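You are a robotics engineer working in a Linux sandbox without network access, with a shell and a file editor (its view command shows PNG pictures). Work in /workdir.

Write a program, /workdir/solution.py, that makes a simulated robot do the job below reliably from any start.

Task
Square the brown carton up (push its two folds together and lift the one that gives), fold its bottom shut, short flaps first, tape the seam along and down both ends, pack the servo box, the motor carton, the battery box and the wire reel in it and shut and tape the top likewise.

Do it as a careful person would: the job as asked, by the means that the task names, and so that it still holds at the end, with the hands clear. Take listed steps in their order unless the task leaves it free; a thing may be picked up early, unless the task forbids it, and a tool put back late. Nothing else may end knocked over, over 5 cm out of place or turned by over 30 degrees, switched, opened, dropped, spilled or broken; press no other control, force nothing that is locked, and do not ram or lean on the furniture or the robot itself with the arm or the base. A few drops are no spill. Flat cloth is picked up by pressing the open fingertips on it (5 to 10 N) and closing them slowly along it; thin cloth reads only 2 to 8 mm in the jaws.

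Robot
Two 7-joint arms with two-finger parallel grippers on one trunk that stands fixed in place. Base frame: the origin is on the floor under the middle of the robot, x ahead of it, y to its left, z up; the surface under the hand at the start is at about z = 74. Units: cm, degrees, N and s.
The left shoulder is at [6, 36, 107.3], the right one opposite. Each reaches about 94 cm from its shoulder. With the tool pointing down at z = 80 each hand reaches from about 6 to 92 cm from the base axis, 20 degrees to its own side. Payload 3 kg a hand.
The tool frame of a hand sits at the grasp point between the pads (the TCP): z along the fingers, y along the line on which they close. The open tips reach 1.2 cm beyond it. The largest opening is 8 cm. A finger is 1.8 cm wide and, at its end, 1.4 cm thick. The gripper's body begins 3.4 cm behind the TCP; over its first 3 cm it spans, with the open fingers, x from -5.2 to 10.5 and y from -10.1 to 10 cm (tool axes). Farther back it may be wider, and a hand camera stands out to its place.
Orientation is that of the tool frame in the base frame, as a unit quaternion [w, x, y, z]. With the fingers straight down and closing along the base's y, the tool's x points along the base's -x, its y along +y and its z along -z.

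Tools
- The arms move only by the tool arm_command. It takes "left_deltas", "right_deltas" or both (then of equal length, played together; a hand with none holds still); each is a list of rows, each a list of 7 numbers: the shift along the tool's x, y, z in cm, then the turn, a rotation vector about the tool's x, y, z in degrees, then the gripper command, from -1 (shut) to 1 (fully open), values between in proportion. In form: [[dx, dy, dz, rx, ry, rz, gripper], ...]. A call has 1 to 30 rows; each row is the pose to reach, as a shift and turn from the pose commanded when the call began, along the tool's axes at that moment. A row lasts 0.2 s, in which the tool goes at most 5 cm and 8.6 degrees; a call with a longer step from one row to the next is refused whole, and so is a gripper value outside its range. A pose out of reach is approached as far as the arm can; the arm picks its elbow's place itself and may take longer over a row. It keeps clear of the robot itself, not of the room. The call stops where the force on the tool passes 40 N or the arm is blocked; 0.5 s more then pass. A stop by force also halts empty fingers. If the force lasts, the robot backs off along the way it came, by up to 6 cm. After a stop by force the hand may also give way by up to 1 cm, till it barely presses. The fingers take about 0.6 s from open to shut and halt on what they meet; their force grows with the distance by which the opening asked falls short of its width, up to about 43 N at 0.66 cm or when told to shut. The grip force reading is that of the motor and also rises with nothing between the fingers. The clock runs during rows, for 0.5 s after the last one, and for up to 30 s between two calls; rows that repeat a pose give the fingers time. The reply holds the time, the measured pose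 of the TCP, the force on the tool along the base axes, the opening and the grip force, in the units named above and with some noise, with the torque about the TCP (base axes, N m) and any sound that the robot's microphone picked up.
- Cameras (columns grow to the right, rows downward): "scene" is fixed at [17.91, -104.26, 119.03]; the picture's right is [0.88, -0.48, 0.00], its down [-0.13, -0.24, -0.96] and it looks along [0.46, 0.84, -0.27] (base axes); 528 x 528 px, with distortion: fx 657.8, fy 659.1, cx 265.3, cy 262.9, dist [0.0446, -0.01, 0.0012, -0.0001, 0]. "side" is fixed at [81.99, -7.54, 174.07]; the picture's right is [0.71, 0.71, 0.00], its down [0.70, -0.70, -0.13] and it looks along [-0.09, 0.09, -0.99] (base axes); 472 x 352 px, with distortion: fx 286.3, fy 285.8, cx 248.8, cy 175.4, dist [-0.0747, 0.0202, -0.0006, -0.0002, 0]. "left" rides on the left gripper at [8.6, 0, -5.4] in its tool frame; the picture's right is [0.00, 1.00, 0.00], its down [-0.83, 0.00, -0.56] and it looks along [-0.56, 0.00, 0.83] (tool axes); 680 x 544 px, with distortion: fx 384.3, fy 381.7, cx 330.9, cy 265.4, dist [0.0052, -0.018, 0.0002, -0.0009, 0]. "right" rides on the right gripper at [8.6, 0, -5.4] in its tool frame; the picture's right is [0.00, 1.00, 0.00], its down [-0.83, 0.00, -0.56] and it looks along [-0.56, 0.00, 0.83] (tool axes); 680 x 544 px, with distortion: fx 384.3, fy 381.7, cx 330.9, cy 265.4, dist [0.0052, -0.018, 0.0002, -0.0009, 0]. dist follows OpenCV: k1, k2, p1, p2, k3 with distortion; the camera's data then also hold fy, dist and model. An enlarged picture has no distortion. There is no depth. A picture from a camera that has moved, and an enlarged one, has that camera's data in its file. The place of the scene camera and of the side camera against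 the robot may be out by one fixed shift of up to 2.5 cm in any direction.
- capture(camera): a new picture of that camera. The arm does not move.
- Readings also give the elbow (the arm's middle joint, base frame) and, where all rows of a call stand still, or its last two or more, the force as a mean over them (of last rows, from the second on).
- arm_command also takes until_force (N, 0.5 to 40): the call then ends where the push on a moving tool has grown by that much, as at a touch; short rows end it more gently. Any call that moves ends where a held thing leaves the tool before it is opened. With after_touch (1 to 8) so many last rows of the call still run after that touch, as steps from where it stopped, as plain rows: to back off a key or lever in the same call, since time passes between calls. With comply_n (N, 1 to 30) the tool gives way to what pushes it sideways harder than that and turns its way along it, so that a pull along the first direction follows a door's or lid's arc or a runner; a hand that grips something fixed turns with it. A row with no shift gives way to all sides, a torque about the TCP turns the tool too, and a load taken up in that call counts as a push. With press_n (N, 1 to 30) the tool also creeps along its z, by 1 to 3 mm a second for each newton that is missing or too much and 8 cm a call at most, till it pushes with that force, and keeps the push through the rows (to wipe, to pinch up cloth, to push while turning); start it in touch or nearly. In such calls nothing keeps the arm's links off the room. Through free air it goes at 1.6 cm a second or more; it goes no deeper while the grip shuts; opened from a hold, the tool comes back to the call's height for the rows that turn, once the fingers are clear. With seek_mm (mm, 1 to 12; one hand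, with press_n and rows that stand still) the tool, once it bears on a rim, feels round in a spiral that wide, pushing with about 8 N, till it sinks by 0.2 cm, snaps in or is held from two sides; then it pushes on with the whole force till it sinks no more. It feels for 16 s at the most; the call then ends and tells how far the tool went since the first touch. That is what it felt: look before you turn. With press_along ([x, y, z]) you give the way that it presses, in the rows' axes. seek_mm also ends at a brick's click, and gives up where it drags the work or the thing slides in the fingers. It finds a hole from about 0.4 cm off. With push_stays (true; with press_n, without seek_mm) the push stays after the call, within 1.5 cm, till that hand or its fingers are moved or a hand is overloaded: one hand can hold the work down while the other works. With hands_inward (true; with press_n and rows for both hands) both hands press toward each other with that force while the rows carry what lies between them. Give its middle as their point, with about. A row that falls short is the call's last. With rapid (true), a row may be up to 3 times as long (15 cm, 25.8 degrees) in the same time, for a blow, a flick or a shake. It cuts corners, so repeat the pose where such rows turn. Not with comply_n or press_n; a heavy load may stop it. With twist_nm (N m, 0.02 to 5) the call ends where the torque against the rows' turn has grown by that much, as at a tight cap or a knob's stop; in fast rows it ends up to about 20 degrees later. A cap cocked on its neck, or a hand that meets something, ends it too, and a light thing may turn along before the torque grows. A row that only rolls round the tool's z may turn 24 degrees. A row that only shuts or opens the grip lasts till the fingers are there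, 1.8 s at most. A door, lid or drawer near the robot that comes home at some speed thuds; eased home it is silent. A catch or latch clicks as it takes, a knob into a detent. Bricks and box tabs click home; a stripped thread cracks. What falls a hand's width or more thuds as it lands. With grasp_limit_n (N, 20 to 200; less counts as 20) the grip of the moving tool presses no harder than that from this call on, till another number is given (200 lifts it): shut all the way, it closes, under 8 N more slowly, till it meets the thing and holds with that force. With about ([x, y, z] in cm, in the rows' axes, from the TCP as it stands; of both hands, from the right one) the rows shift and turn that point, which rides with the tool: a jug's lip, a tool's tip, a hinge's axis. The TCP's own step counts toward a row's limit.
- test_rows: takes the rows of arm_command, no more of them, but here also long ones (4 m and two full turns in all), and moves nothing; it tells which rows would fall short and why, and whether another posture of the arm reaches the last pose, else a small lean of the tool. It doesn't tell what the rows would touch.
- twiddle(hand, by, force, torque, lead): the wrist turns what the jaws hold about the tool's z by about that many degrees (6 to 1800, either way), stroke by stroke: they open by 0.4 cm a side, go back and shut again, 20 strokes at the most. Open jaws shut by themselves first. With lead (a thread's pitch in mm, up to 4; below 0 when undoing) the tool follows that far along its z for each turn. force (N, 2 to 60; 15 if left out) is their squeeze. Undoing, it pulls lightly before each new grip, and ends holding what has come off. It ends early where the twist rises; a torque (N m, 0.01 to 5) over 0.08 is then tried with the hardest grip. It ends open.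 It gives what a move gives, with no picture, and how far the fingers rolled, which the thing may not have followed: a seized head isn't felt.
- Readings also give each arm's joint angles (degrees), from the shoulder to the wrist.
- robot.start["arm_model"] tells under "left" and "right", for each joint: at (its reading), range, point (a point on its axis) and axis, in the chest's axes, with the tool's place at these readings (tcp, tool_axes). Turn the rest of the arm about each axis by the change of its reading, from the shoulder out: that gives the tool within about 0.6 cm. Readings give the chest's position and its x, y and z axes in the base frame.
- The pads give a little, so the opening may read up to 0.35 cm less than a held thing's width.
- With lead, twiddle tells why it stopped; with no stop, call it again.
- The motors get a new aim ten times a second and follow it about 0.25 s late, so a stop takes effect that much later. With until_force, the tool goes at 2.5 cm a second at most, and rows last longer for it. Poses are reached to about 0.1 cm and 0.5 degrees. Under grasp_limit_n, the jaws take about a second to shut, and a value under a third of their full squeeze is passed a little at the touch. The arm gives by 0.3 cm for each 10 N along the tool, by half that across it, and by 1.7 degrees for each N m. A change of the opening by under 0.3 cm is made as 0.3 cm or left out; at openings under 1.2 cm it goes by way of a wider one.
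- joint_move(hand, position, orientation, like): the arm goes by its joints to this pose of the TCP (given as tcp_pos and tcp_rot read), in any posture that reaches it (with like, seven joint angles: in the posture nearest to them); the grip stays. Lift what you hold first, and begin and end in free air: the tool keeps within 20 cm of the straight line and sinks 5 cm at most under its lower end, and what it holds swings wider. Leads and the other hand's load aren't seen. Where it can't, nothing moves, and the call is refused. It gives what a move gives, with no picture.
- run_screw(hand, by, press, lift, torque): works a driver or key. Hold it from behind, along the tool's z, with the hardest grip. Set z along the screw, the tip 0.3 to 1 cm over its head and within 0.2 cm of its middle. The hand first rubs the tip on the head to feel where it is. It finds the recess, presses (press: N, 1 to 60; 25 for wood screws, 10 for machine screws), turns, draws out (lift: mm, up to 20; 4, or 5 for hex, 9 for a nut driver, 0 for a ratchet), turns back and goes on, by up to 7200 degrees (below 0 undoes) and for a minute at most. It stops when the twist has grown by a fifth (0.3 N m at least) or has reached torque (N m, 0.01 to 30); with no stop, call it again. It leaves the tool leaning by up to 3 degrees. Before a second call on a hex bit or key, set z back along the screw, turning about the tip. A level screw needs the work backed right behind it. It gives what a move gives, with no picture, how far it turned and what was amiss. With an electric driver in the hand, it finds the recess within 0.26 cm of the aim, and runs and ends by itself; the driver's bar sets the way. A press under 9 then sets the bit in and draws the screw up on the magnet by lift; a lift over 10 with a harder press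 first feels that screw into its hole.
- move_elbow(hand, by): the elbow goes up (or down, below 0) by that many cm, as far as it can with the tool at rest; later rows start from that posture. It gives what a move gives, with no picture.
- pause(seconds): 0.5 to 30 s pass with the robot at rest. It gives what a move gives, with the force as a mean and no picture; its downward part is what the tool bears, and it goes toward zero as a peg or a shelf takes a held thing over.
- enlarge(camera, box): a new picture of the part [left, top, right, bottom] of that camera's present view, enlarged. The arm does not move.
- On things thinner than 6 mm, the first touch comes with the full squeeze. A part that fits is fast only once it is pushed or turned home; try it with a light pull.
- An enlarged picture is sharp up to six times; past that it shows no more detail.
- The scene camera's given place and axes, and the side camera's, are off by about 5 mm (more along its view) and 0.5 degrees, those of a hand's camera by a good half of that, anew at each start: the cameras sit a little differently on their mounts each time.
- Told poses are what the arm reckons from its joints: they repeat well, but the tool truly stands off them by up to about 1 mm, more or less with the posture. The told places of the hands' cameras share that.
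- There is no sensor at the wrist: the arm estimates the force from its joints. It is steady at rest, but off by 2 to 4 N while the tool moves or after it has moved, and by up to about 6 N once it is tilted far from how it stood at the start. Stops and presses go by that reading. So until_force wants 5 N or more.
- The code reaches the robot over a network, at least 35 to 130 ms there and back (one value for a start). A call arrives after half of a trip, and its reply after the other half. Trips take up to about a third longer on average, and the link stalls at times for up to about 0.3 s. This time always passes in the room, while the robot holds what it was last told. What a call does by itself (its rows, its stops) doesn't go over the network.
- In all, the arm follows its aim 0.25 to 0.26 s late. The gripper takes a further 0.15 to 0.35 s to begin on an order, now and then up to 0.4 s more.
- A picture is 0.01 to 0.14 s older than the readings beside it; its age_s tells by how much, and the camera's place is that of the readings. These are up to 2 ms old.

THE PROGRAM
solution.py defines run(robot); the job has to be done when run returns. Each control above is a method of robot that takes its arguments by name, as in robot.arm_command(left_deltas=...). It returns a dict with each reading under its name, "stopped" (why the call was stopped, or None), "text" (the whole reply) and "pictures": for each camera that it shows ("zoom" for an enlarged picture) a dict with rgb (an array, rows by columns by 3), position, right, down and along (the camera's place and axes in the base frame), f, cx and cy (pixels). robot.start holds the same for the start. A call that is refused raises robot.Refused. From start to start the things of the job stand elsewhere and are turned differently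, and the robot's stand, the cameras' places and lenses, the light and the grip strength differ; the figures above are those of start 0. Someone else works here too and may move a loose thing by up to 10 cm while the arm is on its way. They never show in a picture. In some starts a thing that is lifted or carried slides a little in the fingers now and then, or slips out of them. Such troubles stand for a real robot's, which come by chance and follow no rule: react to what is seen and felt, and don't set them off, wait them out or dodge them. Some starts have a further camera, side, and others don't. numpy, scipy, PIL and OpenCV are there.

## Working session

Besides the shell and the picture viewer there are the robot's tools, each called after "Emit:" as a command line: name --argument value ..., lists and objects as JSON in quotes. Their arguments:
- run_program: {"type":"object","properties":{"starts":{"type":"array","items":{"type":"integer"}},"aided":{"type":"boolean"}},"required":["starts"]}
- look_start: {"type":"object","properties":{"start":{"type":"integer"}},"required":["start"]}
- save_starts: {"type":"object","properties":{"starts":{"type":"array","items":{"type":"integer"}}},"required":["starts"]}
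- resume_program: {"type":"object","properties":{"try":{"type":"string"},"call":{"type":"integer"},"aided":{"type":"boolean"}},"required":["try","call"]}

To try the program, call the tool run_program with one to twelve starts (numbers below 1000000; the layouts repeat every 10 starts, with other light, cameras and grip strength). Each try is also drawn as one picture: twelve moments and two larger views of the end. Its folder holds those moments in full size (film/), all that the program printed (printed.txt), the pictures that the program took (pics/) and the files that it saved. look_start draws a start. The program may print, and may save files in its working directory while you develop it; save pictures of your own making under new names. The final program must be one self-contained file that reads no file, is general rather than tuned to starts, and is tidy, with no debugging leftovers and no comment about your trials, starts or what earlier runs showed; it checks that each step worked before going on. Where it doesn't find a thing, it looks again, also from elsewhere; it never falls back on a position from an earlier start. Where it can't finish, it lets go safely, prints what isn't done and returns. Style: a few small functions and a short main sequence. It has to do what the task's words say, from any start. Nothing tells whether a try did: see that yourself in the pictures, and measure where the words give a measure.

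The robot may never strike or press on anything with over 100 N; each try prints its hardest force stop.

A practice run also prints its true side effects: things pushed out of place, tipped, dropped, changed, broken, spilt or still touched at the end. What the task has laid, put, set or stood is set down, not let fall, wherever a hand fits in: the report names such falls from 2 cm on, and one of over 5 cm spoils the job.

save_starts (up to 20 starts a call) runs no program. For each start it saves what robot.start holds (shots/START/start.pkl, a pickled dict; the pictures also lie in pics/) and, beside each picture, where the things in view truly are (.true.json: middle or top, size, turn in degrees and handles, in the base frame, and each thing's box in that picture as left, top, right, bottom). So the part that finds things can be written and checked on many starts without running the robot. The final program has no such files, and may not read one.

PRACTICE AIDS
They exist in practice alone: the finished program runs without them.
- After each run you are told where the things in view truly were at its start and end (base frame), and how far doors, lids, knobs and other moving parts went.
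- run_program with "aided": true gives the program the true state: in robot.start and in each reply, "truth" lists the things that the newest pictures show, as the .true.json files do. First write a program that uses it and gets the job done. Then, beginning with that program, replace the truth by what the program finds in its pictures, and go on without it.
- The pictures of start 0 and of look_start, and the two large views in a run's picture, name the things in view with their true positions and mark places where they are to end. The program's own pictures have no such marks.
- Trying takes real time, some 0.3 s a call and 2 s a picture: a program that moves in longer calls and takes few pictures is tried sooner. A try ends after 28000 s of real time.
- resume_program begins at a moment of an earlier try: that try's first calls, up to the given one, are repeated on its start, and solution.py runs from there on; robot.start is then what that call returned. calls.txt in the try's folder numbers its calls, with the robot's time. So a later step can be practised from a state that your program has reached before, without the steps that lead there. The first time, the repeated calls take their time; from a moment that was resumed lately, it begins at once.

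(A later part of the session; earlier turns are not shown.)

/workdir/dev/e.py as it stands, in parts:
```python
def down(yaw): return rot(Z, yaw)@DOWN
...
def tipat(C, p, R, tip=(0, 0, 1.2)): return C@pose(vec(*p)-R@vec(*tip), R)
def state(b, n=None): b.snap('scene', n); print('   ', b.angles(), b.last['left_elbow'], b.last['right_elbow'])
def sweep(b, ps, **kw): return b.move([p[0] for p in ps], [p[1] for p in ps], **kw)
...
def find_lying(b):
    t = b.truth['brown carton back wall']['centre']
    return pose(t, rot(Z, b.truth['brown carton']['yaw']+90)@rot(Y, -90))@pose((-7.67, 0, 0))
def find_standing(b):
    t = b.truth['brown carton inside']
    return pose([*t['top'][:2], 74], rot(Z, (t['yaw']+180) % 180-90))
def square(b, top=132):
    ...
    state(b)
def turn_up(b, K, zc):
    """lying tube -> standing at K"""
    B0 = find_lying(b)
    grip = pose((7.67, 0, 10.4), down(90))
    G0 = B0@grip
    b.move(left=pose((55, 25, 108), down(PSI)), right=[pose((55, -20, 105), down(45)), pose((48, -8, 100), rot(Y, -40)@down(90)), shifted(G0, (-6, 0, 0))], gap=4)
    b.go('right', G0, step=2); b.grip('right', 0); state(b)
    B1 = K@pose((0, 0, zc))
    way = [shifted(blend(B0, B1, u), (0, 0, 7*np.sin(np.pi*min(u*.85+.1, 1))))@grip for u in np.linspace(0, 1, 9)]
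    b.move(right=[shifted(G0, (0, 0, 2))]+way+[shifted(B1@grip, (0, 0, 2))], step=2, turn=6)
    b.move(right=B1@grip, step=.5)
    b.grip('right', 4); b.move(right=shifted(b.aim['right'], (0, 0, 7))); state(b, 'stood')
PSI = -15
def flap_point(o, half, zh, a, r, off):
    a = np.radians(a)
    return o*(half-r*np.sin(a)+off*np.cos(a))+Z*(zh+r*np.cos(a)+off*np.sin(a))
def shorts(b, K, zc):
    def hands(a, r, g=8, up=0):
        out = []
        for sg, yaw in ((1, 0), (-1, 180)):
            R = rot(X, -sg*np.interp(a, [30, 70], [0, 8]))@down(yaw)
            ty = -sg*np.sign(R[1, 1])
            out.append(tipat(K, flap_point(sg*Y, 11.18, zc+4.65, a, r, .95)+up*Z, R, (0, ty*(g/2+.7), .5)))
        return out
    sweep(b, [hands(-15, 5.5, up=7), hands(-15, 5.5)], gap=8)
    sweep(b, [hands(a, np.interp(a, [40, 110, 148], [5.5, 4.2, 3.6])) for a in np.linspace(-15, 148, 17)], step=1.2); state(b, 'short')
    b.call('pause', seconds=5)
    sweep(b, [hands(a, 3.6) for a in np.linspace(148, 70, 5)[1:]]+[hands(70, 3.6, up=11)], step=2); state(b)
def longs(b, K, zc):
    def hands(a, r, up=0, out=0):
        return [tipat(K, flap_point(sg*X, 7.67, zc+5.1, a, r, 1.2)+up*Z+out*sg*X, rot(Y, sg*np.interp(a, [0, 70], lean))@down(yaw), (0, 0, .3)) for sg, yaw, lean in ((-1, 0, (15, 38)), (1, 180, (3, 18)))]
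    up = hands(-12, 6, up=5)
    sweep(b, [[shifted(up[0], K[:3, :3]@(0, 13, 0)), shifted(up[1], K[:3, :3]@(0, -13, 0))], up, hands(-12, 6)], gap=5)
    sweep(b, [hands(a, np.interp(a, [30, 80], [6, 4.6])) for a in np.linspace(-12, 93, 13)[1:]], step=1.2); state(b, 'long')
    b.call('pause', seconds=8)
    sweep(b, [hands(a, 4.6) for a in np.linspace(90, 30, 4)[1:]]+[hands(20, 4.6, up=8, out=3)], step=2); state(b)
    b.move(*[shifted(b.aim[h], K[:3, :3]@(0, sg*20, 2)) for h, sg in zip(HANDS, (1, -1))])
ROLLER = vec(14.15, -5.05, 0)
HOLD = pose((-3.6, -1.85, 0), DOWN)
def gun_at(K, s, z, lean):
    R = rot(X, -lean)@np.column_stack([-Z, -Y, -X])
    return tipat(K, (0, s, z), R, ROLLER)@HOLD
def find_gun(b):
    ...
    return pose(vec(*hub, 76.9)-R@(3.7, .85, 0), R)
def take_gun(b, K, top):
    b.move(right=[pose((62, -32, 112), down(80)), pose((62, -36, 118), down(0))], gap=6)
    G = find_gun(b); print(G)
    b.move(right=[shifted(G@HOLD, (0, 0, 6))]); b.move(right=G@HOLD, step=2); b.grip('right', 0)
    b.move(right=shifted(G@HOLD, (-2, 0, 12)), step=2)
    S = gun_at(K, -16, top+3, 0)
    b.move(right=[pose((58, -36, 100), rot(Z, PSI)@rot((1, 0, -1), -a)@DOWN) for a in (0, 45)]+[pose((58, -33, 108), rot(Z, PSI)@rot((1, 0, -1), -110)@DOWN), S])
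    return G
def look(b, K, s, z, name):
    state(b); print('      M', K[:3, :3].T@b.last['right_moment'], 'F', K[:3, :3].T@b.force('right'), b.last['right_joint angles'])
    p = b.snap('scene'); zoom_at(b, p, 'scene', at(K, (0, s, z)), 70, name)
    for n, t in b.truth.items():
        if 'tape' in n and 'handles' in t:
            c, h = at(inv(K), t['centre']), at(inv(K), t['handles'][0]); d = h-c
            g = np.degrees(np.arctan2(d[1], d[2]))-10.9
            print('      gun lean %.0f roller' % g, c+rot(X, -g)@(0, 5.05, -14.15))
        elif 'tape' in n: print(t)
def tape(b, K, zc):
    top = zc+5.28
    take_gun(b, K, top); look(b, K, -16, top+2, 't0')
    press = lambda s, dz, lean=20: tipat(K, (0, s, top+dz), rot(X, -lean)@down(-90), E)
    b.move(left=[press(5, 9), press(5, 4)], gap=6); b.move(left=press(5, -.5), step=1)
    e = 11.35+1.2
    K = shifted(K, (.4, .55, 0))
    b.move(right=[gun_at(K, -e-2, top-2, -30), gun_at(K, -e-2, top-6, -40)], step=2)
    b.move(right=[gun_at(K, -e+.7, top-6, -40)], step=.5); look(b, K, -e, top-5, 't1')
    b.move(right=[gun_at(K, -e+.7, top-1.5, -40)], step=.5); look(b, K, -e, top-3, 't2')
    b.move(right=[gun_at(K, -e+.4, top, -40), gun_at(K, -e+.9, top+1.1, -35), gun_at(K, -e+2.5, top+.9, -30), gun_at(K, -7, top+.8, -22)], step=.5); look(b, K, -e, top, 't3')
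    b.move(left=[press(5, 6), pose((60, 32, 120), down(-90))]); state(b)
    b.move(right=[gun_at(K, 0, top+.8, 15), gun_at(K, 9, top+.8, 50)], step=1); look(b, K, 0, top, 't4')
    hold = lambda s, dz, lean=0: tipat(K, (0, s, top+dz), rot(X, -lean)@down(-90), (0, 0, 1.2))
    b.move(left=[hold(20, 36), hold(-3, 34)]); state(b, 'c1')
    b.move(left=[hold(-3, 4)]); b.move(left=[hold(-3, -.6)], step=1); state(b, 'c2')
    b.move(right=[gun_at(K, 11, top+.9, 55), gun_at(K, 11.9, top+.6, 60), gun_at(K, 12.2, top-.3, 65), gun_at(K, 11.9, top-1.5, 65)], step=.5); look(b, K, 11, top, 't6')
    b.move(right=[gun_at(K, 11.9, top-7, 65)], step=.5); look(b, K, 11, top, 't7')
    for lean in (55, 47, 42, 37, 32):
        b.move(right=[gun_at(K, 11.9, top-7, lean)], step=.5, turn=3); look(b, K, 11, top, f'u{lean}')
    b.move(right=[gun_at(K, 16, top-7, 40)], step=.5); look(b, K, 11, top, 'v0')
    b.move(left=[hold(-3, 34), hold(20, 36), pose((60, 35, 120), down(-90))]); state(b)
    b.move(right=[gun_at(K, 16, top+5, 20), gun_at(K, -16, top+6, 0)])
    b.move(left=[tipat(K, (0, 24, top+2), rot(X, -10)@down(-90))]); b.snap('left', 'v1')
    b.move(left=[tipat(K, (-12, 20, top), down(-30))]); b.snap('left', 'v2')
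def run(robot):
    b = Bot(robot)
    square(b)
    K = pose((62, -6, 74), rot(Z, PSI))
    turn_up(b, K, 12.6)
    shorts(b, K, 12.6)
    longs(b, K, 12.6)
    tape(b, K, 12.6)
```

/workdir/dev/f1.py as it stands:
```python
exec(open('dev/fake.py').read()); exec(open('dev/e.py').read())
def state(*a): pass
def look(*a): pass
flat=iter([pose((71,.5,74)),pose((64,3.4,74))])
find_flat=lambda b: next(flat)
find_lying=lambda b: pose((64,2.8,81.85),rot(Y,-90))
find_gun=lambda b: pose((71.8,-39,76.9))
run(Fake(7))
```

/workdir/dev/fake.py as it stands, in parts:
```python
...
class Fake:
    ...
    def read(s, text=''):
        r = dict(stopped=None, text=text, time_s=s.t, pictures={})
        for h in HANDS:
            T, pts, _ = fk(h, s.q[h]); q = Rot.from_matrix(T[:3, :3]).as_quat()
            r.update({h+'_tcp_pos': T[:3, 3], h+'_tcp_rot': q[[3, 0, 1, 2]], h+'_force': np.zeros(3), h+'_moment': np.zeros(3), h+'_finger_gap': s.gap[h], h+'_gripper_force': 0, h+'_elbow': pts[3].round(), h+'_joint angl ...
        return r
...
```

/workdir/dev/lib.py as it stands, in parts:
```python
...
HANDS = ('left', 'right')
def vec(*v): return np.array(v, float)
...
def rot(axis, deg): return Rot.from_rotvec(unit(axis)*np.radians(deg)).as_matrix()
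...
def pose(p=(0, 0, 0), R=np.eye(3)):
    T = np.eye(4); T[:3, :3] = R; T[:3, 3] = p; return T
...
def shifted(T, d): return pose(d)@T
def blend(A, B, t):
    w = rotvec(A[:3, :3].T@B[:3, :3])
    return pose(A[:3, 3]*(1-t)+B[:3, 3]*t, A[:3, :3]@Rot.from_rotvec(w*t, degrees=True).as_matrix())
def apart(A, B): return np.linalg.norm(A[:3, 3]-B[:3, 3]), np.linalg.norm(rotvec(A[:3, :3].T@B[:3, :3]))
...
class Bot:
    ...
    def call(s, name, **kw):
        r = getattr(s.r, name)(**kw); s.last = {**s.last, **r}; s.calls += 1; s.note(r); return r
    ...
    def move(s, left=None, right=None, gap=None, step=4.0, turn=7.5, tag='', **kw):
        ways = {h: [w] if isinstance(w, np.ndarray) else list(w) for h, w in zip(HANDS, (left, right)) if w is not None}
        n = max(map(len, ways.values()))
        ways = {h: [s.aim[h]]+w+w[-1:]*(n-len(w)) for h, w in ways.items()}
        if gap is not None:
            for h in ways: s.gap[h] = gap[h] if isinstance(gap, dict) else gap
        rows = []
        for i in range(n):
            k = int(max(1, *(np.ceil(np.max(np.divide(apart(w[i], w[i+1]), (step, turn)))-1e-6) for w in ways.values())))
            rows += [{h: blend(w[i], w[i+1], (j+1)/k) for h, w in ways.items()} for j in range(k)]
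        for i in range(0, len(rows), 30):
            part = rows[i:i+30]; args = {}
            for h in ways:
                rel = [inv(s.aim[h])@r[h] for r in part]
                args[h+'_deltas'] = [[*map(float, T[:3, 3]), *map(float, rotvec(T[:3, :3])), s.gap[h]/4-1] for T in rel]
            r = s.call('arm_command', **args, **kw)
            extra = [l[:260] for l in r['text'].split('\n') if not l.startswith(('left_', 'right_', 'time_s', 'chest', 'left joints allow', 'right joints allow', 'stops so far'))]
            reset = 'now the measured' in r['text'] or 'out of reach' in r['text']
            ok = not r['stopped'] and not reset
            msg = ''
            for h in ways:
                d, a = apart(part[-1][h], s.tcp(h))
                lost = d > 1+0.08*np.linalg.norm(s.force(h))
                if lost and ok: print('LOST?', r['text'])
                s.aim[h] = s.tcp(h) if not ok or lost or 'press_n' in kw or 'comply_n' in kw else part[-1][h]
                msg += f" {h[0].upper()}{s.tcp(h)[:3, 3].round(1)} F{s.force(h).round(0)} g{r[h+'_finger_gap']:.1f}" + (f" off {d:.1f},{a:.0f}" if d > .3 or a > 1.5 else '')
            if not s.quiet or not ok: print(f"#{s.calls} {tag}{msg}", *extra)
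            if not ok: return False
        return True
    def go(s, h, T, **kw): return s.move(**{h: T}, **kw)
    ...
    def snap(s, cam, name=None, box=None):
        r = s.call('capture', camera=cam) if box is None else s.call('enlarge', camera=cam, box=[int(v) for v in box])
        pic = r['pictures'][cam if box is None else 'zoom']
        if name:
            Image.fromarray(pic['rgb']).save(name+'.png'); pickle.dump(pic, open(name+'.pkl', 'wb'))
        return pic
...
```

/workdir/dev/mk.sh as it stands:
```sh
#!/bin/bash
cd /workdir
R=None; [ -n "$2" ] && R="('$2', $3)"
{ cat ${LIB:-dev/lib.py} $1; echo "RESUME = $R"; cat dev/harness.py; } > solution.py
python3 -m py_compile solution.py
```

```bash
cd /workdir
python3 - <<'EOF'
s=open('/workdir/dev/lib.py').read()
old=s[s.index("        if gap is not None:\n"):s.index("        for i in range(0, len(rows), 30):")]
new='''        gaps = {h: np.broadcast_to(s.gap[h] if gap is None else gap[h] if isinstance(gap, dict) else gap, n) for h in ways}
        rows = []; opening = []
        for i in range(n):
            k = int(max(1, *(np.ceil(np.max(np.divide(apart(w[i], w[i+1]), (step, turn)))-1e-6) for w in ways.values())))
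            rows += [{h: blend(w[i], w[i+1], (j+1)/k) for h, w in ways.items()} for j in range(k)]
            opening += [{h: float(gaps[h][i]) for h in ways}]*k
        s.gap.update(opening[-1])
'''
s=s.replace(old,new).replace("s.gap[h]/4-1] for T in rel]","g[h]/4-1] for T, g in zip(rel, opening[i:])]")
open('/workdir/dev/lib.py','w').write(s)
EOF
cp dev/e.py dev/e2.py
python3 - <<'EOF'
s=open('/workdir/dev/e.py').read()
s=s[:s.index("def turn_up")]+'''def turn_up(b, K, zc):
    """lying tube -> standing at K"""
    B0 = find_lying(b)
    grip = pose((7.67, 0, 10.4), down(90))
    G0 = B0@grip
    b.move(left=pose((52, 28, 108), down(-60)), right=[pose((55, -20, 105), down(45)), pose((48, -8, 100), rot(Y, -40)@down(90)), shifted(G0, (-6, 0, 0))], gap=4)
    b.go('right', G0, step=2); b.grip('right', 0); state(b)
    B1 = pose((K[0, 3], K[1, 3], 74+zc))
    way = [shifted(blend(B0, B1, u), (0, 0, 7*np.sin(np.pi*min(u*.85+.1, 1))+2*u))@grip for u in np.linspace(0, 1, 9)]
    B2 = K@pose((0, 0, zc), rot(Z, 180))
    b.move(right=[shifted(G0, (0, 0, 2))]+way, step=2, turn=6)
    b.move(right=[shifted(blend(B1, B2, u), (0, 0, 2))@grip for u in np.linspace(0, 1, 8)], step=2, turn=6)
    b.move(right=B2@grip, step=.5)
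    b.grip('right', 4); b.move(right=shifted(b.aim['right'], (0, 0, 9))); state(b, 'stood')
PSI = 70
def flap_point(o, half, zh, a, r, off):
    a = np.radians(a)
    return o*(half-r*np.sin(a)+off*np.cos(a))+Z*(zh+r*np.cos(a)+off*np.sin(a))
def shorts(b, K, zc):
    gap = lambda a: np.interp(a, [-15, 60], [2, 8])
    def hands(a, r, up=0):
        out = []
        for sg, yaw in ((1, 180), (-1, 0)):
            R = rot(X, -sg*np.interp(a, [30, 70], [0, 8]))@down(yaw)
            ty = -sg*np.sign(R[1, 1])
            out.append(tipat(K, flap_point(sg*Y, 11.18, zc+4.65, a, r, .95)+up*Z, R, (0, ty*(gap(a)/2+.7), .5)))
        return out
    up = hands(-15, 5.5, up=6)
    sweep(b, [[shifted(up[0], K[:3, :3]@(14, 0, 0)), shifted(up[1], K[:3, :3]@(-10, 0, 0))], up, hands(-15, 5.5)], gap=2)
    aa = np.linspace(-15, 148, 17)
    sweep(b, [hands(a, np.interp(a, [40, 110, 148], [5.5, 4.2, 3.6])) for a in aa], gap=gap(aa), step=1.2); state(b, 'short')
    b.call('pause', seconds=5)
    sweep(b, [hands(a, 3.6) for a in np.linspace(148, 70, 5)[1:]]+[hands(70, 3.6, up=9)], step=2); state(b)
def longs(b, K, zc):
    def hands(a, r, up=0, out=0):
        return [tipat(K, flap_point(sg*X, 7.67, zc+5.1, a, r, 1.2)+up*Z+out*sg*X, rot(Y, sg*np.interp(a, [0, 70], (8, 28)))@down(yaw), (0, 0, .3)) for sg, yaw in ((1, 180), (-1, 0))]
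    up = hands(-12, 6, up=5)
    sweep(b, [[shifted(up[0], K[:3, :3]@(0, 13, 0)), shifted(up[1], K[:3, :3]@(0, -13, 0))], up, hands(-12, 6)], gap=5)
    sweep(b, [hands(a, np.interp(a, [30, 80], [6, 4.6])) for a in np.linspace(-12, 93, 13)[1:]], step=1.2); state(b, 'long')
    b.call('pause', seconds=8)
    sweep(b, [hands(a, 4.6) for a in np.linspace(90, 30, 4)[1:]]+[hands(20, 4.6, up=8, out=8)], step=2); state(b)
'''+s[s.index("ROLLER = "):s.index("def take_gun")]+'''def take_gun(b, K, top):
    b.move(right=[pose((62, -36, 116), down(0))], gap=6)
    G = find_gun(b); print(G)
    b.move(right=[shifted(G@HOLD, (0, 0, 6))]); b.move(right=G@HOLD, step=2); b.grip('right', 0)
    b.move(right=shifted(G@HOLD, (-2, 0, 14)), step=2)
    S = gun_at(K, -15, top+3, -10)
    b.move(right=[pose((64, -36, 108), S[:3, :3]), S])
    return G
'''+s[s.index("def look("):s.index("def tape(")]+'''def tape(b, K, zc):
    top = zc+5.28
    K = find_standing(b); print(K)
    G = take_gun(b, K, top); look(b, K, -16, top+2, 't0')
    press = lambda s, dz, lean=20: tipat(K, (0, s, top+dz), rot(X, -lean)@down(-90), E)
    hold = lambda n, dz: tipat(K, (n, 0, top+dz), rot(Y, 40)@down(180), E)
    b.move(left=[press(5, 10), press(5, 5)], gap=6); b.move(left=press(5, -.5), step=1)
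    e = 11.35+1.2
    b.move(right=[gun_at(K, -e-1.5, top-5.5, -22)], step=2); look(b, K, -e, top-5, 't1')
    b.move(right=[gun_at(K, -e+.7, top-5.5, -22)], step=.5); look(b, K, -e, top-5, 't1')
    b.move(right=[gun_at(K, -e+.7, top-1.5, -22)], step=.5); look(b, K, -e, top-3, 't2')
    b.move(right=[gun_at(K, -e+.4, top, -22), gun_at(K, -e+.9, top+1.1, -22), gun_at(K, -e+2.5, top+.9, -22), gun_at(K, -7, top+.8, -22)], step=.5); look(b, K, -e, top, 't3')
    b.move(left=[press(5, 5), blend(press(5, 6), hold(12, 6), .6), hold(10, 5), hold(5.5, 2)]); state(b)
    b.move(left=[hold(5.5, -.6)], step=1); state(b, 'c2')
    b.move(right=[gun_at(K, 0, top+.8, 10), gun_at(K, 9, top+.8, 45)], step=1); look(b, K, 0, top, 't4')
    b.move(right=[gun_at(K, 11, top+.9, 52), gun_at(K, 11.9, top+.6, 57), gun_at(K, 12.2, top-.3, 60), gun_at(K, 11.9, top-1.5, 60)], step=.5); look(b, K, 11, top, 't6')
    b.move(right=[gun_at(K, 11.9, top-7, 60)], step=.5); look(b, K, 11, top, 't7')
    for lean in (52, 46, 41, 36):
        b.move(right=[gun_at(K, 11.9, top-7, lean)], step=.5, turn=3); look(b, K, 11, top, f'u{lean}')
    b.move(right=[gun_at(K, 16, top-7, 40)], step=.5); look(b, K, 11, top, 'v0')
    b.move(left=[hold(5.5, 5), hold(20, 10)]); state(b)
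    b.move(right=[gun_at(K, 16, top+5, 20), shifted(gun_at(K, 0, top+6, 0), (0, -25, 0))])
    b.move(left=[tipat(K, (0, 24, top+2), rot(X, -10)@down(-90))]); b.snap('left', 'v1')
    b.move(left=[tipat(K, (14, 20, top), down(-140))]); b.snap('left', 'v2')
    b.move(left=[tipat(K, (0, 4, top+14), down(-90))]); b.snap('left', 'v3')
def run(robot):
    b = Bot(robot)
    square(b)
    K = pose((65, -8, 74), rot(Z, PSI))
    turn_up(b, K, 12.6)
    K = find_standing(b); print(K)
    shorts(b, K, 12.6)
    longs(b, K, 12.6)
    tape(b, K, 12.6)
'''
s=s.replace('''    t = b.truth['brown carton inside']
    return pose([*t['top'][:2], 74], rot(Z, (t['yaw']+180) % 180-90))''','''    b.snap('scene'); w = {k: vec(*b.truth['brown carton'+k]['centre']) for k in ('', ' back wall', ' left wall', ' right wall')}
    d = w[' left wall']-w[' right wall']
    return pose([*np.mean(list(w.values()), 0)[:2], 74], rot(Z, (np.degrees(np.arctan2(d[1], d[0]))-90+20) % 180-20))''')
open('/workdir/dev/e.py','w').write(s)
f=open('/workdir/dev/f1.py').read().replace("run(Fake(7))","find_standing=lambda b: pose((65,-8,74),rot(Z,PSI))\nBot.snap=lambda *a,**k: None\nrun(Fake(7))")
open('/workdir/dev/f1.py','w').write(f)
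EOF
python3 dev/f1.py | cut -c1-230 | tail -n +16
```

```text
#17  L[52 28 107.9] F[0 0 0] g4.0 R[47.6 2.9 89.5] F[0 0 0] g4.0 lq[-12 -15 21 133 6 61 -55] e[6 33 140] rq[19 35 40 136 -131 97 64] e[26 -23 130] 
#18  R[53.6 2.9 89.5] F[0 0 0] g4.0 rq[17 37 36 130 -137 91 62] e[28 -24 129] 
#19  R[53.6 2.9 89.5] F[0 0 0] g0.0 rq[17 37 36 130 -137 91 62] e[28 -24 129] 
#20  R[72.7 -7.9 100.1] F[0 0 0] g0.0 rq[-10 45 48 76 -33 73 -51] e[33 -34 126] 
#21  R[62.4 -15.1 99] F[0 0 0] g0.0 rq[-15 17 37 112 -13 54 49] e[22 -35 136] 
#22  R[62.4 -15.1 97] F[0 0 0] g0.0 rq[-14 19 37 113 -14 52 50] e[23 -35 135] 
#23  R[62.4 -15.1 97] F[0 0 0] g4.0 rq[-14 19 37 113 -14 52 50] e[23 -35 135] 
#24  R[62.4 -15.1 106] F[0 0 0] g4.0 rq[-16 12 39 108 -9 63 46] e[20 -35 137] 
[[0.34 -0.94 0 65]
 [0.94 0.34 0 -8]
 [0 0 1 74]
 [0 0 0 1]]
#25  L[50.7 -2.8 96.8] F[0 0 0] g2.0 R[79.3 -13.1 96.8] F[0 0 0] g2.0 lq[8 17 34 116 -12 51 -61] e[21 29 136] rq[-4 55 39 60 -32 75 -40] e[36 -33 120] 
#26  L[52.6 -3.5 88.5] F[0 0 0] g8.0 R[77.4 -12.4 88.5] F[0 0 0] g8.0 lq[13 26 27 119 -26 33 -51] e[25 28 133] rq[-5 61 39 60 -30 75 -41] e[37 -33 117] 
#28  L[53 -3.6 102.2] F[0 0 0] g8.0 R[77.1 -12.3 102.2] F[0 0 0] g8.0 lq[8 13 34 114 -13 48 -60] e[19 29 137] rq[-2 55 41 50 -27 90 -42] e[36 -32 120] 
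#29  L[68.5 1.5 97.6] F[0 0 0] g5.0 R[61.6 -17.4 97.6] F[0 0 0] g5.0 lq[5 37 29 84 -10 61 -77] e[30 30 128] rq[-39 19 58 121 -14 45 -43] e[22 -40 136] 
#30  L[66.1 -5 92.9] F[0 0 0] g5.0 R[63.9 -10.9 92.9] F[0 0 0] g5.0 lq[0 45 37 87 3 50 -84] e[33 31 125] rq[-35 34 57 122 -13 22 -46] e[28 -43 131] 
#32  L[70.2 6.4 104.7] F[0 0 0] g5.0 R[59.8 -22.3 104.7] F[0 0 0] g5.0 lq[-2 33 32 81 -3 69 -84] e[29 33 130] rq[-74 -5 84 125 22 51 -73] e[13 -32 139] 
[[0.34 -0.94 0 65]
 [0.94 0.34 0 -8]
 [0 0 1 74]
 [0 0 0 1]]
#33  R[62.1 -35.9 116] F[0 0 0] g6.0 rq[-95 -24 84 105 24 79 -17] e[15 -25 137] 
[[1 0 0 71.8]
 [0 1 0 -39]
 [0 0 1 76.9]
 [0 0 0 1]]
#34  R[68.3 -40.7 82.9] F[0 0 0] g6.0 rq[-138 -49 129 107 50 50 -34] e[30 -22 124] 
#35  R[68.3 -40.7 76.9] F[0 0 0] g6.0 rq[-141 -55 134 105 55 46 -37] e[32 -22 121] 
#36  R[68.3 -40.7 76.9] F[0 0 0] g0.0 rq[-141 -55 134 105 55 46 -37] e[32 -22 121] 
#37  R[66.3 -40.7 90.9] F[0 0 0] g0.0 rq[-130 -39 120 112 43 54 -32] e[26 -23 129] 
#38  R[85 -15.1 111.8] F[0 0 0] g0.0 rq[-153 -45 145 77 120 82 75] e[32 -28 125] LIMIT[-160 -34 131 102 79 112 32] 
#39  L[60.7 -6.4 98.3] F[0 0 0] g6.0 lq[27 23 12 107 -20 33 33] e[23 26 133] 
#40  L[60.7 -6.4 92.8] F[0 0 0] g6.0 lq[28 28 10 108 -23 27 36] e[25 24 131] 
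#41  R[87.3 -15.9 101.6] F[0 0 0] g0.0 rq[-159 -58 149 69 124 83 83] e[36 -29 118] LIMIT[-159 -58 149 69 124 83 83] 
#42  R[85.2 -15.2 101.6] F[0 0 0] g0.0 rq[-156 -53 149 77 123 84 80] e[35 -28 121] LIMIT[-158 -57 149 71 124 84 82] 
#43  R[85.2 -15.2 105.6] F[0 0 0] g0.0 rq[-155 -50 148 77 122 83 83] e[34 -28 122] 
#44  R[80.6 -13.5 107.9] F[0 0 0] g0.0 rq[-150 -40 147 91 120 82 79] e[30 -27 127] 
#45  L[66.9 -2.8 95.3] F[0 0 0] g6.0 lq[-16 53 55 88 -1 52 -86] e[35 37 123] 
#46  L[66.9 -2.8 92.7] F[0 0 0] g6.0 lq[-16 55 54 89 -2 50 -87] e[35 37 122] 
#47  R[53.2 -3.6 108.6] F[0 0 0] g0.0 rq[-126 3 148 141 124 62 0] e[13 -34 139] 
#48  R[46.9 -1.3 107.5] F[0 0 0] g0.0 rq[-123 9 153 149 131 58 -19] e[10 -36 140] 
#49  R[40.9 0.8 102] F[0 0 0] g0.0 rq[-121 6 157 156 141 64 -44] e[11 -34 140] 
#50  R[40.9 0.8 96.5] F[0 0 0] g0.0 rq[-121 -5 156 156 143 74 -47] e[14 -29 138] 
#51  R[42.5 0.2 98.3] F[0 0 0] g0.0 rq[-122 -2 155 154 140 72 -36] e[14 -30 139] 
#52  R[43.9 -0.3 99.5] F[0 0 0] g0.0 rq[-123 -1 154 153 138 70 -29] e[13 -31 139] 
#53  R[45.1 -0.7 100.4] F[0 0 0] g0.0 rq[-124 -1 154 151 136 69 -22] e[13 -32 139] 
#54  R[46.4 -1.2 101.1] F[0 0 0] g0.0 rq[-125 -1 153 150 134 69 -15] e[13 -32 139] 
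#55  R[41.5 0.6 100.5] F[0 0 0] g0.0 rq[-122 3 156 155 141 67 -24] e[12 -33 139] 
#56  L[71.9 10.9 103.3] F[0 0 0] g6.0 lq[-28 48 57 81 1 69 -92] e[33 42 125] 
#57  R[68.1 -34 115.6] F[0 0 0] g0.0 rq[-147 -19 124 114 102 101 55] e[22 -34 136] 
#58  L[42.3 0.3 95] F[0 0 0] g6.0 lq[-11 1 56 141 -10 30 33] e[12 30 139] 
#59  L[51 12 93] F[0 0 0] g6.0 lq[-23 9 51 134 -11 40 -34] e[18 34 138] 
#60  L[61.3 -6.6 107] F[0 0 0] g6.0 lq[8 33 40 80 -21 75 29] e[28 28 130] 
```

```bash
cd /workdir; python3 - <<'EOF'
s=open('/workdir/dev/e.py').read()
s=s.replace("def turn_up(b, K, zc):",'''def rest(b, hands=HANDS):
    home = {'left': pose((54, 28, 108), down(-45)), 'right': pose((54, -28, 108), down(45))}
    b.move(**{h: home[h] for h in hands})
    for h in hands:
        q = Rot.from_matrix(home[h][:3, :3]).as_quat(); sg = 1 if h == 'left' else -1
        if abs(b.last[h+'_joint angles'][2]) > 15:
            r = b.call('joint_move', hand=h, position=list(home[h][:3, 3]), orientation=list(q[[3, 0, 1, 2]]), like=[-9*sg, -8, 0, 128, 0, 61, -35])
            print('rest', h, r[h+'_joint angles'], r['time_s'])
def turn_up(b, K, zc):''')
s=s.replace("    K = find_standing(b); print(K)\n    shorts","    rest(b); K = find_standing(b); print(K)\n    shorts")
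s=s.replace("    K = find_standing(b); print(K)\n    G = take","    rest(b); K = find_standing(b); print(K)\n    G = take")
s=s.replace("    b.move(left=pose((52, 28, 108), down(-60)), right=[","    rest(b); b.move(right=[")
open('/workdir/dev/e.py','w').write(s)
EOF
python3 dev/f1.py | cut -c1-200 | tail -n +16; dev/mk.sh dev/e.py
```

```text
rest left [0 -11 9 129 2 61 -37] 53.70000000000001
#18  R[47.6 2.9 89.5] F[0 0 0] g4.0 rq[21 34 38 136 -130 96 65] e[26 -23 130] 
#19  R[53.6 2.9 89.5] F[0 0 0] g4.0 rq[18 36 35 130 -136 91 63] e[27 -24 129] 
#20  R[53.6 2.9 89.5] F[0 0 0] g0.0 rq[18 36 35 130 -136 91 63] e[27 -24 129] 
#21  R[72.7 -7.9 100.1] F[0 0 0] g0.0 rq[-8 44 46 76 -32 72 -52] e[33 -34 126] 
#22  R[62.4 -15.1 99] F[0 0 0] g0.0 rq[-12 17 34 113 -12 54 48] e[22 -35 136] 
#23  R[62.4 -15.1 97] F[0 0 0] g0.0 rq[-12 18 34 113 -13 52 49] e[23 -35 135] 
#24  R[62.4 -15.1 97] F[0 0 0] g4.0 rq[-12 18 34 113 -13 52 49] e[23 -35 135] 
#25  R[62.4 -15.1 106] F[0 0 0] g4.0 rq[-13 12 36 108 -8 63 45] e[20 -34 137] 
#26  L[54 28 108] F[0 0 0] g4.0 R[54 -27.9 108] F[0 0 0] g4.0 lq[0 -11 9 129 2 61 -37] e[8 35 140] rq[-21 -12 29 129 7 62 -41] e[8 -32 140] 
rest right [9 -11 0 129 0 61 -36] 77.40000000000002
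[[0.34 -0.94 0 65]
 [0.94 0.34 0 -8]
 [0 0 1 74]
 [0 0 0 1]]
#28  L[50.7 -2.8 96.8] F[0 0 0] g2.0 R[79.3 -13.2 96.8] F[0 0 0] g2.0 lq[20 15 22 116 -7 50 -64] e[20 28 136] rq[16 48 3 61 -2 71 -52] e[34 -28 122] 
#29  L[52.6 -3.5 88.5] F[0 0 0] g8.0 R[77.4 -12.5 88.5] F[0 0 0] g8.0 lq[23 24 17 119 -18 32 -56] e[23 26 133] rq[14 54 5 61 1 71 -53] e[35 -28 119] 
#31  L[52.9 -3.6 102.2] F[0 0 0] g8.0 R[77.1 -12.4 102.2] F[0 0 0] g8.0 lq[20 11 22 115 -9 48 -63] e[18 28 137] rq[15 49 5 51 1 87 -52] e[34 -28 122] 
#32  L[68.5 1.5 97.6] F[0 0 0] g5.0 R[61.5 -17.5 97.6] F[0 0 0] g5.0 lq[14 35 17 85 -2 61 -81] e[29 28 129] rq[10 11 8 121 7 44 -58] e[19 -33 137] 
#33  L[66.1 -5 92.9] F[0 0 0] g5.0 R[63.9 -11 92.9] F[0 0 0] g5.0 lq[9 42 26 87 14 51 -90] e[32 28 126] rq[4 20 18 121 36 26 -80] e[24 -32 134] 
#35  L[70.2 6.4 104.7] F[0 0 0] g5.0 R[59.8 -22.4 104.7] F[0 0 0] g5.0 lq[7 31 19 81 4 69 -88] e[28 31 130] rq[4 -1 7 125 16 49 -68] e[14 -34 139] 
#36  L[54 28 108] F[0 0 0] g5.0 R[54 -28 108] F[0 0 0] g5.0 lq[-1 -11 10 129 2 61 -37] e[8 35 140] rq[1 -11 8 129 2 61 -37] e[8 -35 140] 
[[0.34 -0.94 0 65]
 [0.94 0.34 0 -8]
 [0 0 1 74]
 [0 0 0 1]]
#37  R[62 -36 116] F[0 0 0] g6.0 rq[-5 0 5 106 0 75 0] e[14 -36 139] 
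[[1 0 0 71.8]
 [0 1 0 -39]
 [0 0 1 76.9]
 [0 0 0 1]]
#38  R[68.2 -40.8 82.9] F[0 0 0] g6.0 rq[-7 33 3 111 -2 37 -3] e[30 -39 129] 
#39  R[68.2 -40.8 76.9] F[0 0 0] g6.0 rq[-7 40 2 109 -3 31 -3] e[33 -39 126] 
#40  R[68.2 -40.8 76.9] F[0 0 0] g0.0 rq[-7 40 2 109 -3 31 -3] e[33 -39 126] 
#41  R[66.2 -40.8 90.9] F[0 0 0] g0.0 rq[-8 21 3 115 -2 44 -3] e[25 -38 134] 
#42  R[85 -15.3 111.8] F[0 0 0] g0.0 rq[-8 42 17 76 92 63 71] e[33 -37 126] 
#43  L[60.7 -6.4 98.3] F[0 0 0] g6.0 lq[20 24 20 107 -25 34 36] e[24 27 133] 
#44  L[60.7 -6.4 92.8] F[0 0 0] g6.0 lq[22 28 17 108 -29 28 39] e[26 26 131] 
#45  R[87.2 -16.1 101.6] F[0 0 0] g0.0 rq[-7 54 16 68 92 64 78] e[36 -37 119] 
#46  R[85.2 -15.3 101.6] F[0 0 0] g0.0 rq[-8 50 17 75 93 64 74] e[35 -38 121] 
#47  R[85.2 -15.3 105.6] F[0 0 0] g0.0 rq[-8 47 17 76 93 64 77] e[34 -38 123] 
#48  R[80.6 -13.7 107.9] F[0 0 0] g0.0 rq[-9 37 19 89 97 63 73] e[31 -37 128] 
#49  L[66.9 -2.8 95.4] F[0 0 0] g6.0 lq[-20 58 62 88 -10 52 -81] e[36 39 121] 
#50  L[66.9 -2.8 92.8] F[0 0 0] g6.0 lq[-19 60 60 89 -11 50 -82] e[36 39 120] 
#51  R[53.2 -3.7 108.6] F[0 0 0] g0.0 rq[-6 -3 28 141 125 65 1] e[12 -33 139] 
#52  R[46.9 -1.4 107.5] F[0 0 0] g0.0 rq[-3 -10 32 150 133 65 -14] e[8 -32 140] 
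#53  R[40.9 0.8 102] F[0 0 0] g0.0 rq[-1 -8 37 157 143 68 -39] e[8 -31 139] 
#54  R[40.9 0.8 96.5] F[0 0 0] g0.0 rq[-2 5 36 155 142 72 -50] e[16 -31 138] 
#55  R[42.5 0.2 98.3] F[0 0 0] g0.0 rq[-3 2 36 154 140 70 -38] e[14 -32 139] 
#56  R[43.9 -0.3 99.5] F[0 0 0] g0.0 rq[-4 1 35 153 138 69 -29] e[14 -32 139] 
#57  R[45.1 -0.8 100.4] F[0 0 0] g0.0 rq[-5 1 34 151 136 69 -22] e[14 -32 139] 
#58  R[46.4 -1.2 101.1] F[0 0 0] g0.0 rq[-5 1 34 150 134 68 -16] e[14 -32 139] 
#59  R[41.5 0.5 100.5] F[0 0 0] g0.0 rq[-2 -4 37 156 142 69 -22] e[11 -31 139] 
#60  L[71.9 10.9 103.4] F[0 0 0] g6.0 lq[-32 54 65 81 -8 69 -87] e[33 44 123] 
#61  R[68 -34.1 115.6] F[0 0 0] g0.0 rq[-23 12 6 114 91 87 54] e[20 -41 137] 
#62  L[42.3 0.3 95.1] F[0 0 0] g6.0 lq[-20 1 65 141 -10 30 33] e[12 30 139] 
#63  L[51 12 93.1] F[0 0 0] g6.0 lq[-31 11 59 134 -14 41 -32] e[18 35 138] 
#64  L[61.2 -6.6 107.1] F[0 0 0] g6.0 lq[6 34 44 79 -24 76 30] e[28 28 130] 
```

Emit:
run_program --starts '[7]' --aided true

```text
start 7: the program ran to its end; ended at 194 s after 124 calls; force stops 1, the hardest at 40 N; side effects: sp gun is still touched; picture: runs/024_start7/film.png
truly, at the start (base frame, cm): brown carton middle [71.0, 0.5, 74.2], turned -90.0 degrees; servo box middle [66.9, 36.7, 76.1], turned 76.0 degrees; brown carton inside top [66.5, 0.5, 81.8], turned -90.0 degrees; motor carton middle [69.9, 45.0, 75.9], turned 158.0 degrees; battery box middle [77.1, 33.4, 76.0], turned 67.0 degrees; wire reel middle [80.1, 41.9, 76.0], turned 72.0 degrees; brown carton back bottom flap middle [62.1, -14.5, 75.1], turned to 0.0 degrees (shut 90.0, open 0.0); brown carton front bottom flap middle [62.1, 0.5, 74.2], turned to 0.0 degrees (shut 90.0, open 0.0); brown carton left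 bottom flap middle [62.5, 4.0, 74.8], turned to 0.0 degrees (shut 90.0, open 0.0); brown carton right bottom flap middle [62.5, -18.0, 74.4], turned to -0.0 degrees (shut 90.0, open 0.0); brown carton back wall middle [71.0, -14.5, 75.1], turned to 178.0 degrees (shut 90.0, open 0.0); brown carton left wall middle [71.0, 4.0, 74.8], turned to 2.0 degrees (shut 90.0, open 0.0); brown carton right wall middle [71.0, -18.1, 74.4], turned to 2.0 degrees (shut 90.0, open 0.0); spares tray middle [73.5, 39.2, 74.6], turned 72.0 degrees; brown carton back top flap middle [79.9, -14.5, 75.1], turned to 0.0 degrees (shut 90.0, open 0.0); brown carton front top flap middle [79.9, 0.5, 74.2], turned to 0.0 degrees (shut 90.0, open 0.0)
truly, at the end (base frame, cm): brown carton middle [58.9, -22.8, 86.6], turned -98.0 degrees; servo box middle [66.9, 36.7, 76.1], turned 76.0 degrees; brown carton inside top [66.5, -23.8, 91.1], turned -98.0 degrees; motor carton middle [69.9, 45.0, 75.9], turned 158.0 degrees; battery box middle [77.1, 33.4, 76.0], turned 67.0 degrees; wire reel middle [80.1, 41.9, 76.0], turned 72.0 degrees; red tape gun middle [71.1, -35.0, 110.1], turned 109.0 degrees; brown carton left bottom flap middle [67.5, -16.4, 91.5], turned to 86.9 degrees (shut 90.0, open 0.0); brown carton front bottom flap middle [61.9, -23.2, 94.0], turned to 52.9 degrees (shut 90.0, open 0.0); brown carton back bottom flap middle [72.4, -24.5, 95.1], turned to 27.0 degrees (shut 90.0, open 0.0); brown carton left wall middle [68.0, -12.6, 86.6], turned to 90.3 degrees (shut 90.0, open 0.0); brown carton right bottom flap middle [65.5, -31.0, 91.4], turned to 88.7 degrees (shut 90.0, open 0.0); brown carton right wall middle [65.0, -34.8, 86.6], turned to 90.3 degrees (shut 90.0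, open 0.0); brown carton back wall middle [74.1, -24.7, 86.6], turned to 89.7 degrees (shut 90.0, open 0.0); brown carton left top flap middle [68.0, -12.7, 78.1], turned to 1.4 degrees (shut 90.0, open 0.0); brown carton front top flap middle [59.4, -22.8, 77.8], turned to 7.2 degrees (shut 90.0, open 0.0)
truly, parts that move: brown carton back bottom flap turns from 90 (shut) to 0 (open) degrees: 0 at the start, -2.2 to 90.3 on the way, 27 at the end; brown carton front bottom flap turns from 90 (shut) to 0 (open) degrees: 0 at the start, 0 to 90.5 on the way, 52.9 at the end; brown carton left bottom flap turns from 90 (shut) to 0 (open) degrees: 0 at the start, 0 to 144.2 on the way, 86.9 at the end; brown carton right bottom flap turns from 90 (shut) to 0 (open) degrees: -0 at the start, -0 to 149.6 on the way, 88.7 at the end; brown carton back wall turns from 90 (shut) to 0 (open) degrees: 178 at the start, 45 to 178 on the way, 89.7 at the end; brown carton left wall turns from 90 (shut) to 0 (open) degrees: 2 at the start, 2 to 135 on the way, 90.3 at the end; brown carton right wall turns from 90 (shut) to 0 (open) degrees: 2 at the start, 2 to 135 on the way, 90.3 at the end; brown carton back top flap turns from 90 (shut) to 0 (open) degrees: 0 at the start, -0.2 to 0.9 on the way, 0.9 at the end

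      M [-3.02 0.08 0.19] F [1.63 8.05 28.4] [-2.8, 1.2, 33.1, 151.8, 137.7, 70.3, -35.0]
      gun lean 71 roller [0.17 6.85 17.67]
#104  R[45.9 -0.7 101.6] F[-13 2 33] g2.9 off 1.3,7
    bbf=12 btf=1 bw=93 fbf=90 ftf=19 lbf=94 ltf=2 lw=87 rbf=95 rtf=0 rw=87 body [67.1, 3.4, 86.2] yaw 160.0 tilt 89 [35.62, 36.3, 121.1] [13.41, -32.02, 138.89]
      M [-3.16 0.1 -0.15] F [-2.32 13 33.3] [-3.3, 0.3, 32.5, 150.7, 136.5, 69.5, -28.4]
      gun lean 67 roller [0.08 6.37 17.52]
#108  R[46.5 -0.9 102.2] F[5 2 7] g2.9 off 1.6,12 stopped in row 3 (right hand): the force on the tool passed its limit at 40 N (the readings are from after the stop); the commanded pose is now the measured one
    bbf=14 btf=1 bw=93 fbf=90 ftf=17 lbf=94 ltf=1 lw=87 rbf=95 rtf=0 rw=87 body [67.3, 3.2, 86.3] yaw 161.0 tilt 89 [35.61, 36.3, 121.19] [13.2, -32.01, 138.91]
      M [-1.03 0.41 0.34] F [3.18 -3.73 7.4] [-3.4, -0.2, 32.2, 150.2, 136.2, 69.5, -27.7]
      gun lean 66 roller [0.23 5.9 17.89]
#112  R[43 0 101.2] F[12 -3 19] g3.2 off 0.8,5
    bbf=12 btf=1 bw=92 fbf=90 ftf=18 lbf=94 ltf=1 lw=88 rbf=99 rtf=0 rw=88 body [67.2, 3.6, 86.2] yaw 161.0 tilt 89 [35.6, 36.4, 121.19] [10.9, -31.39, 139.3]
      M [-3.39 0.11 -0.24] F [1 -12.31 19.1] [-0.7, -3.5, 34.4, 154.7, 142.7, 68.7, -26.4]
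      gun lean 69 roller [-0.09 8.77 17.68]
#116  L[73 10.8 103.6] F[-1 0 -1] g6.0
    bbf=12 btf=1 bw=92 fbf=90 ftf=19 lbf=94 ltf=1 lw=88 rbf=99 rtf=3 rw=88 body [66.9, 4.0, 86.2] yaw 162.0 tilt 89 [33.3, 41.2, 124.52] [10.79, -31.4, 139.3]
LOST? time_s: 185.9
left_tcp_pos: [73.04, 10.74, 103.57]
left_tcp_rot: [0.196, 0.769, 0.54, -0.28]
left_force: [-1.5, -0.3, -0.5]
left_moment: [-0.06, 0.12, 0.24]
left_finger_gap: 6.01
left_gripper_force: 0.0
left_joint angles: [-24.7, 48.9, 54.2, 77.1, 2.5, 70.5, -92.6]
left_elbow: [33.3, 41.2, 124.52]
right_tcp_pos: [69.55, -34.43, 114.36]
right_tcp_rot: [-0.414, 0.588, 0.396, 0.571]
right_force: [3.7, 2.1, 1.1]
right_moment: [-0.53, 0.1, 0.75]
right_finger_gap: 2.2
right_gripper_force: 42.7
right_joint angles: [-20.2, 15.2, 3.3, 110.9, 90.8, 86.8, 55.9]
right_elbow: [21.4, -41.2, 135.59]
right joints allow a turn about the tool's z of: [60.0, -260.0]
chest position: [-0.0, 0.02, 107.29]
chest axes: [[1.0, 0.0, 0.0], [0.0, 1.0, -0.0001], [0.0, 0.0001, 1.0]]
stops so far: 1, the hardest at 40 N
#118  R[69.6 -34.4 114.4] F[4 2 1] g2.2 off 1.4,2
#119  L[43.5 0.1 95.2] F[0 0 -1] g6.0
#121  L[52.2 11.8 93.3] F[-1 -1 -1] g6.0
#123  L[62.4 -6.8 107.3] F[-1 -1 0] g6.0
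```

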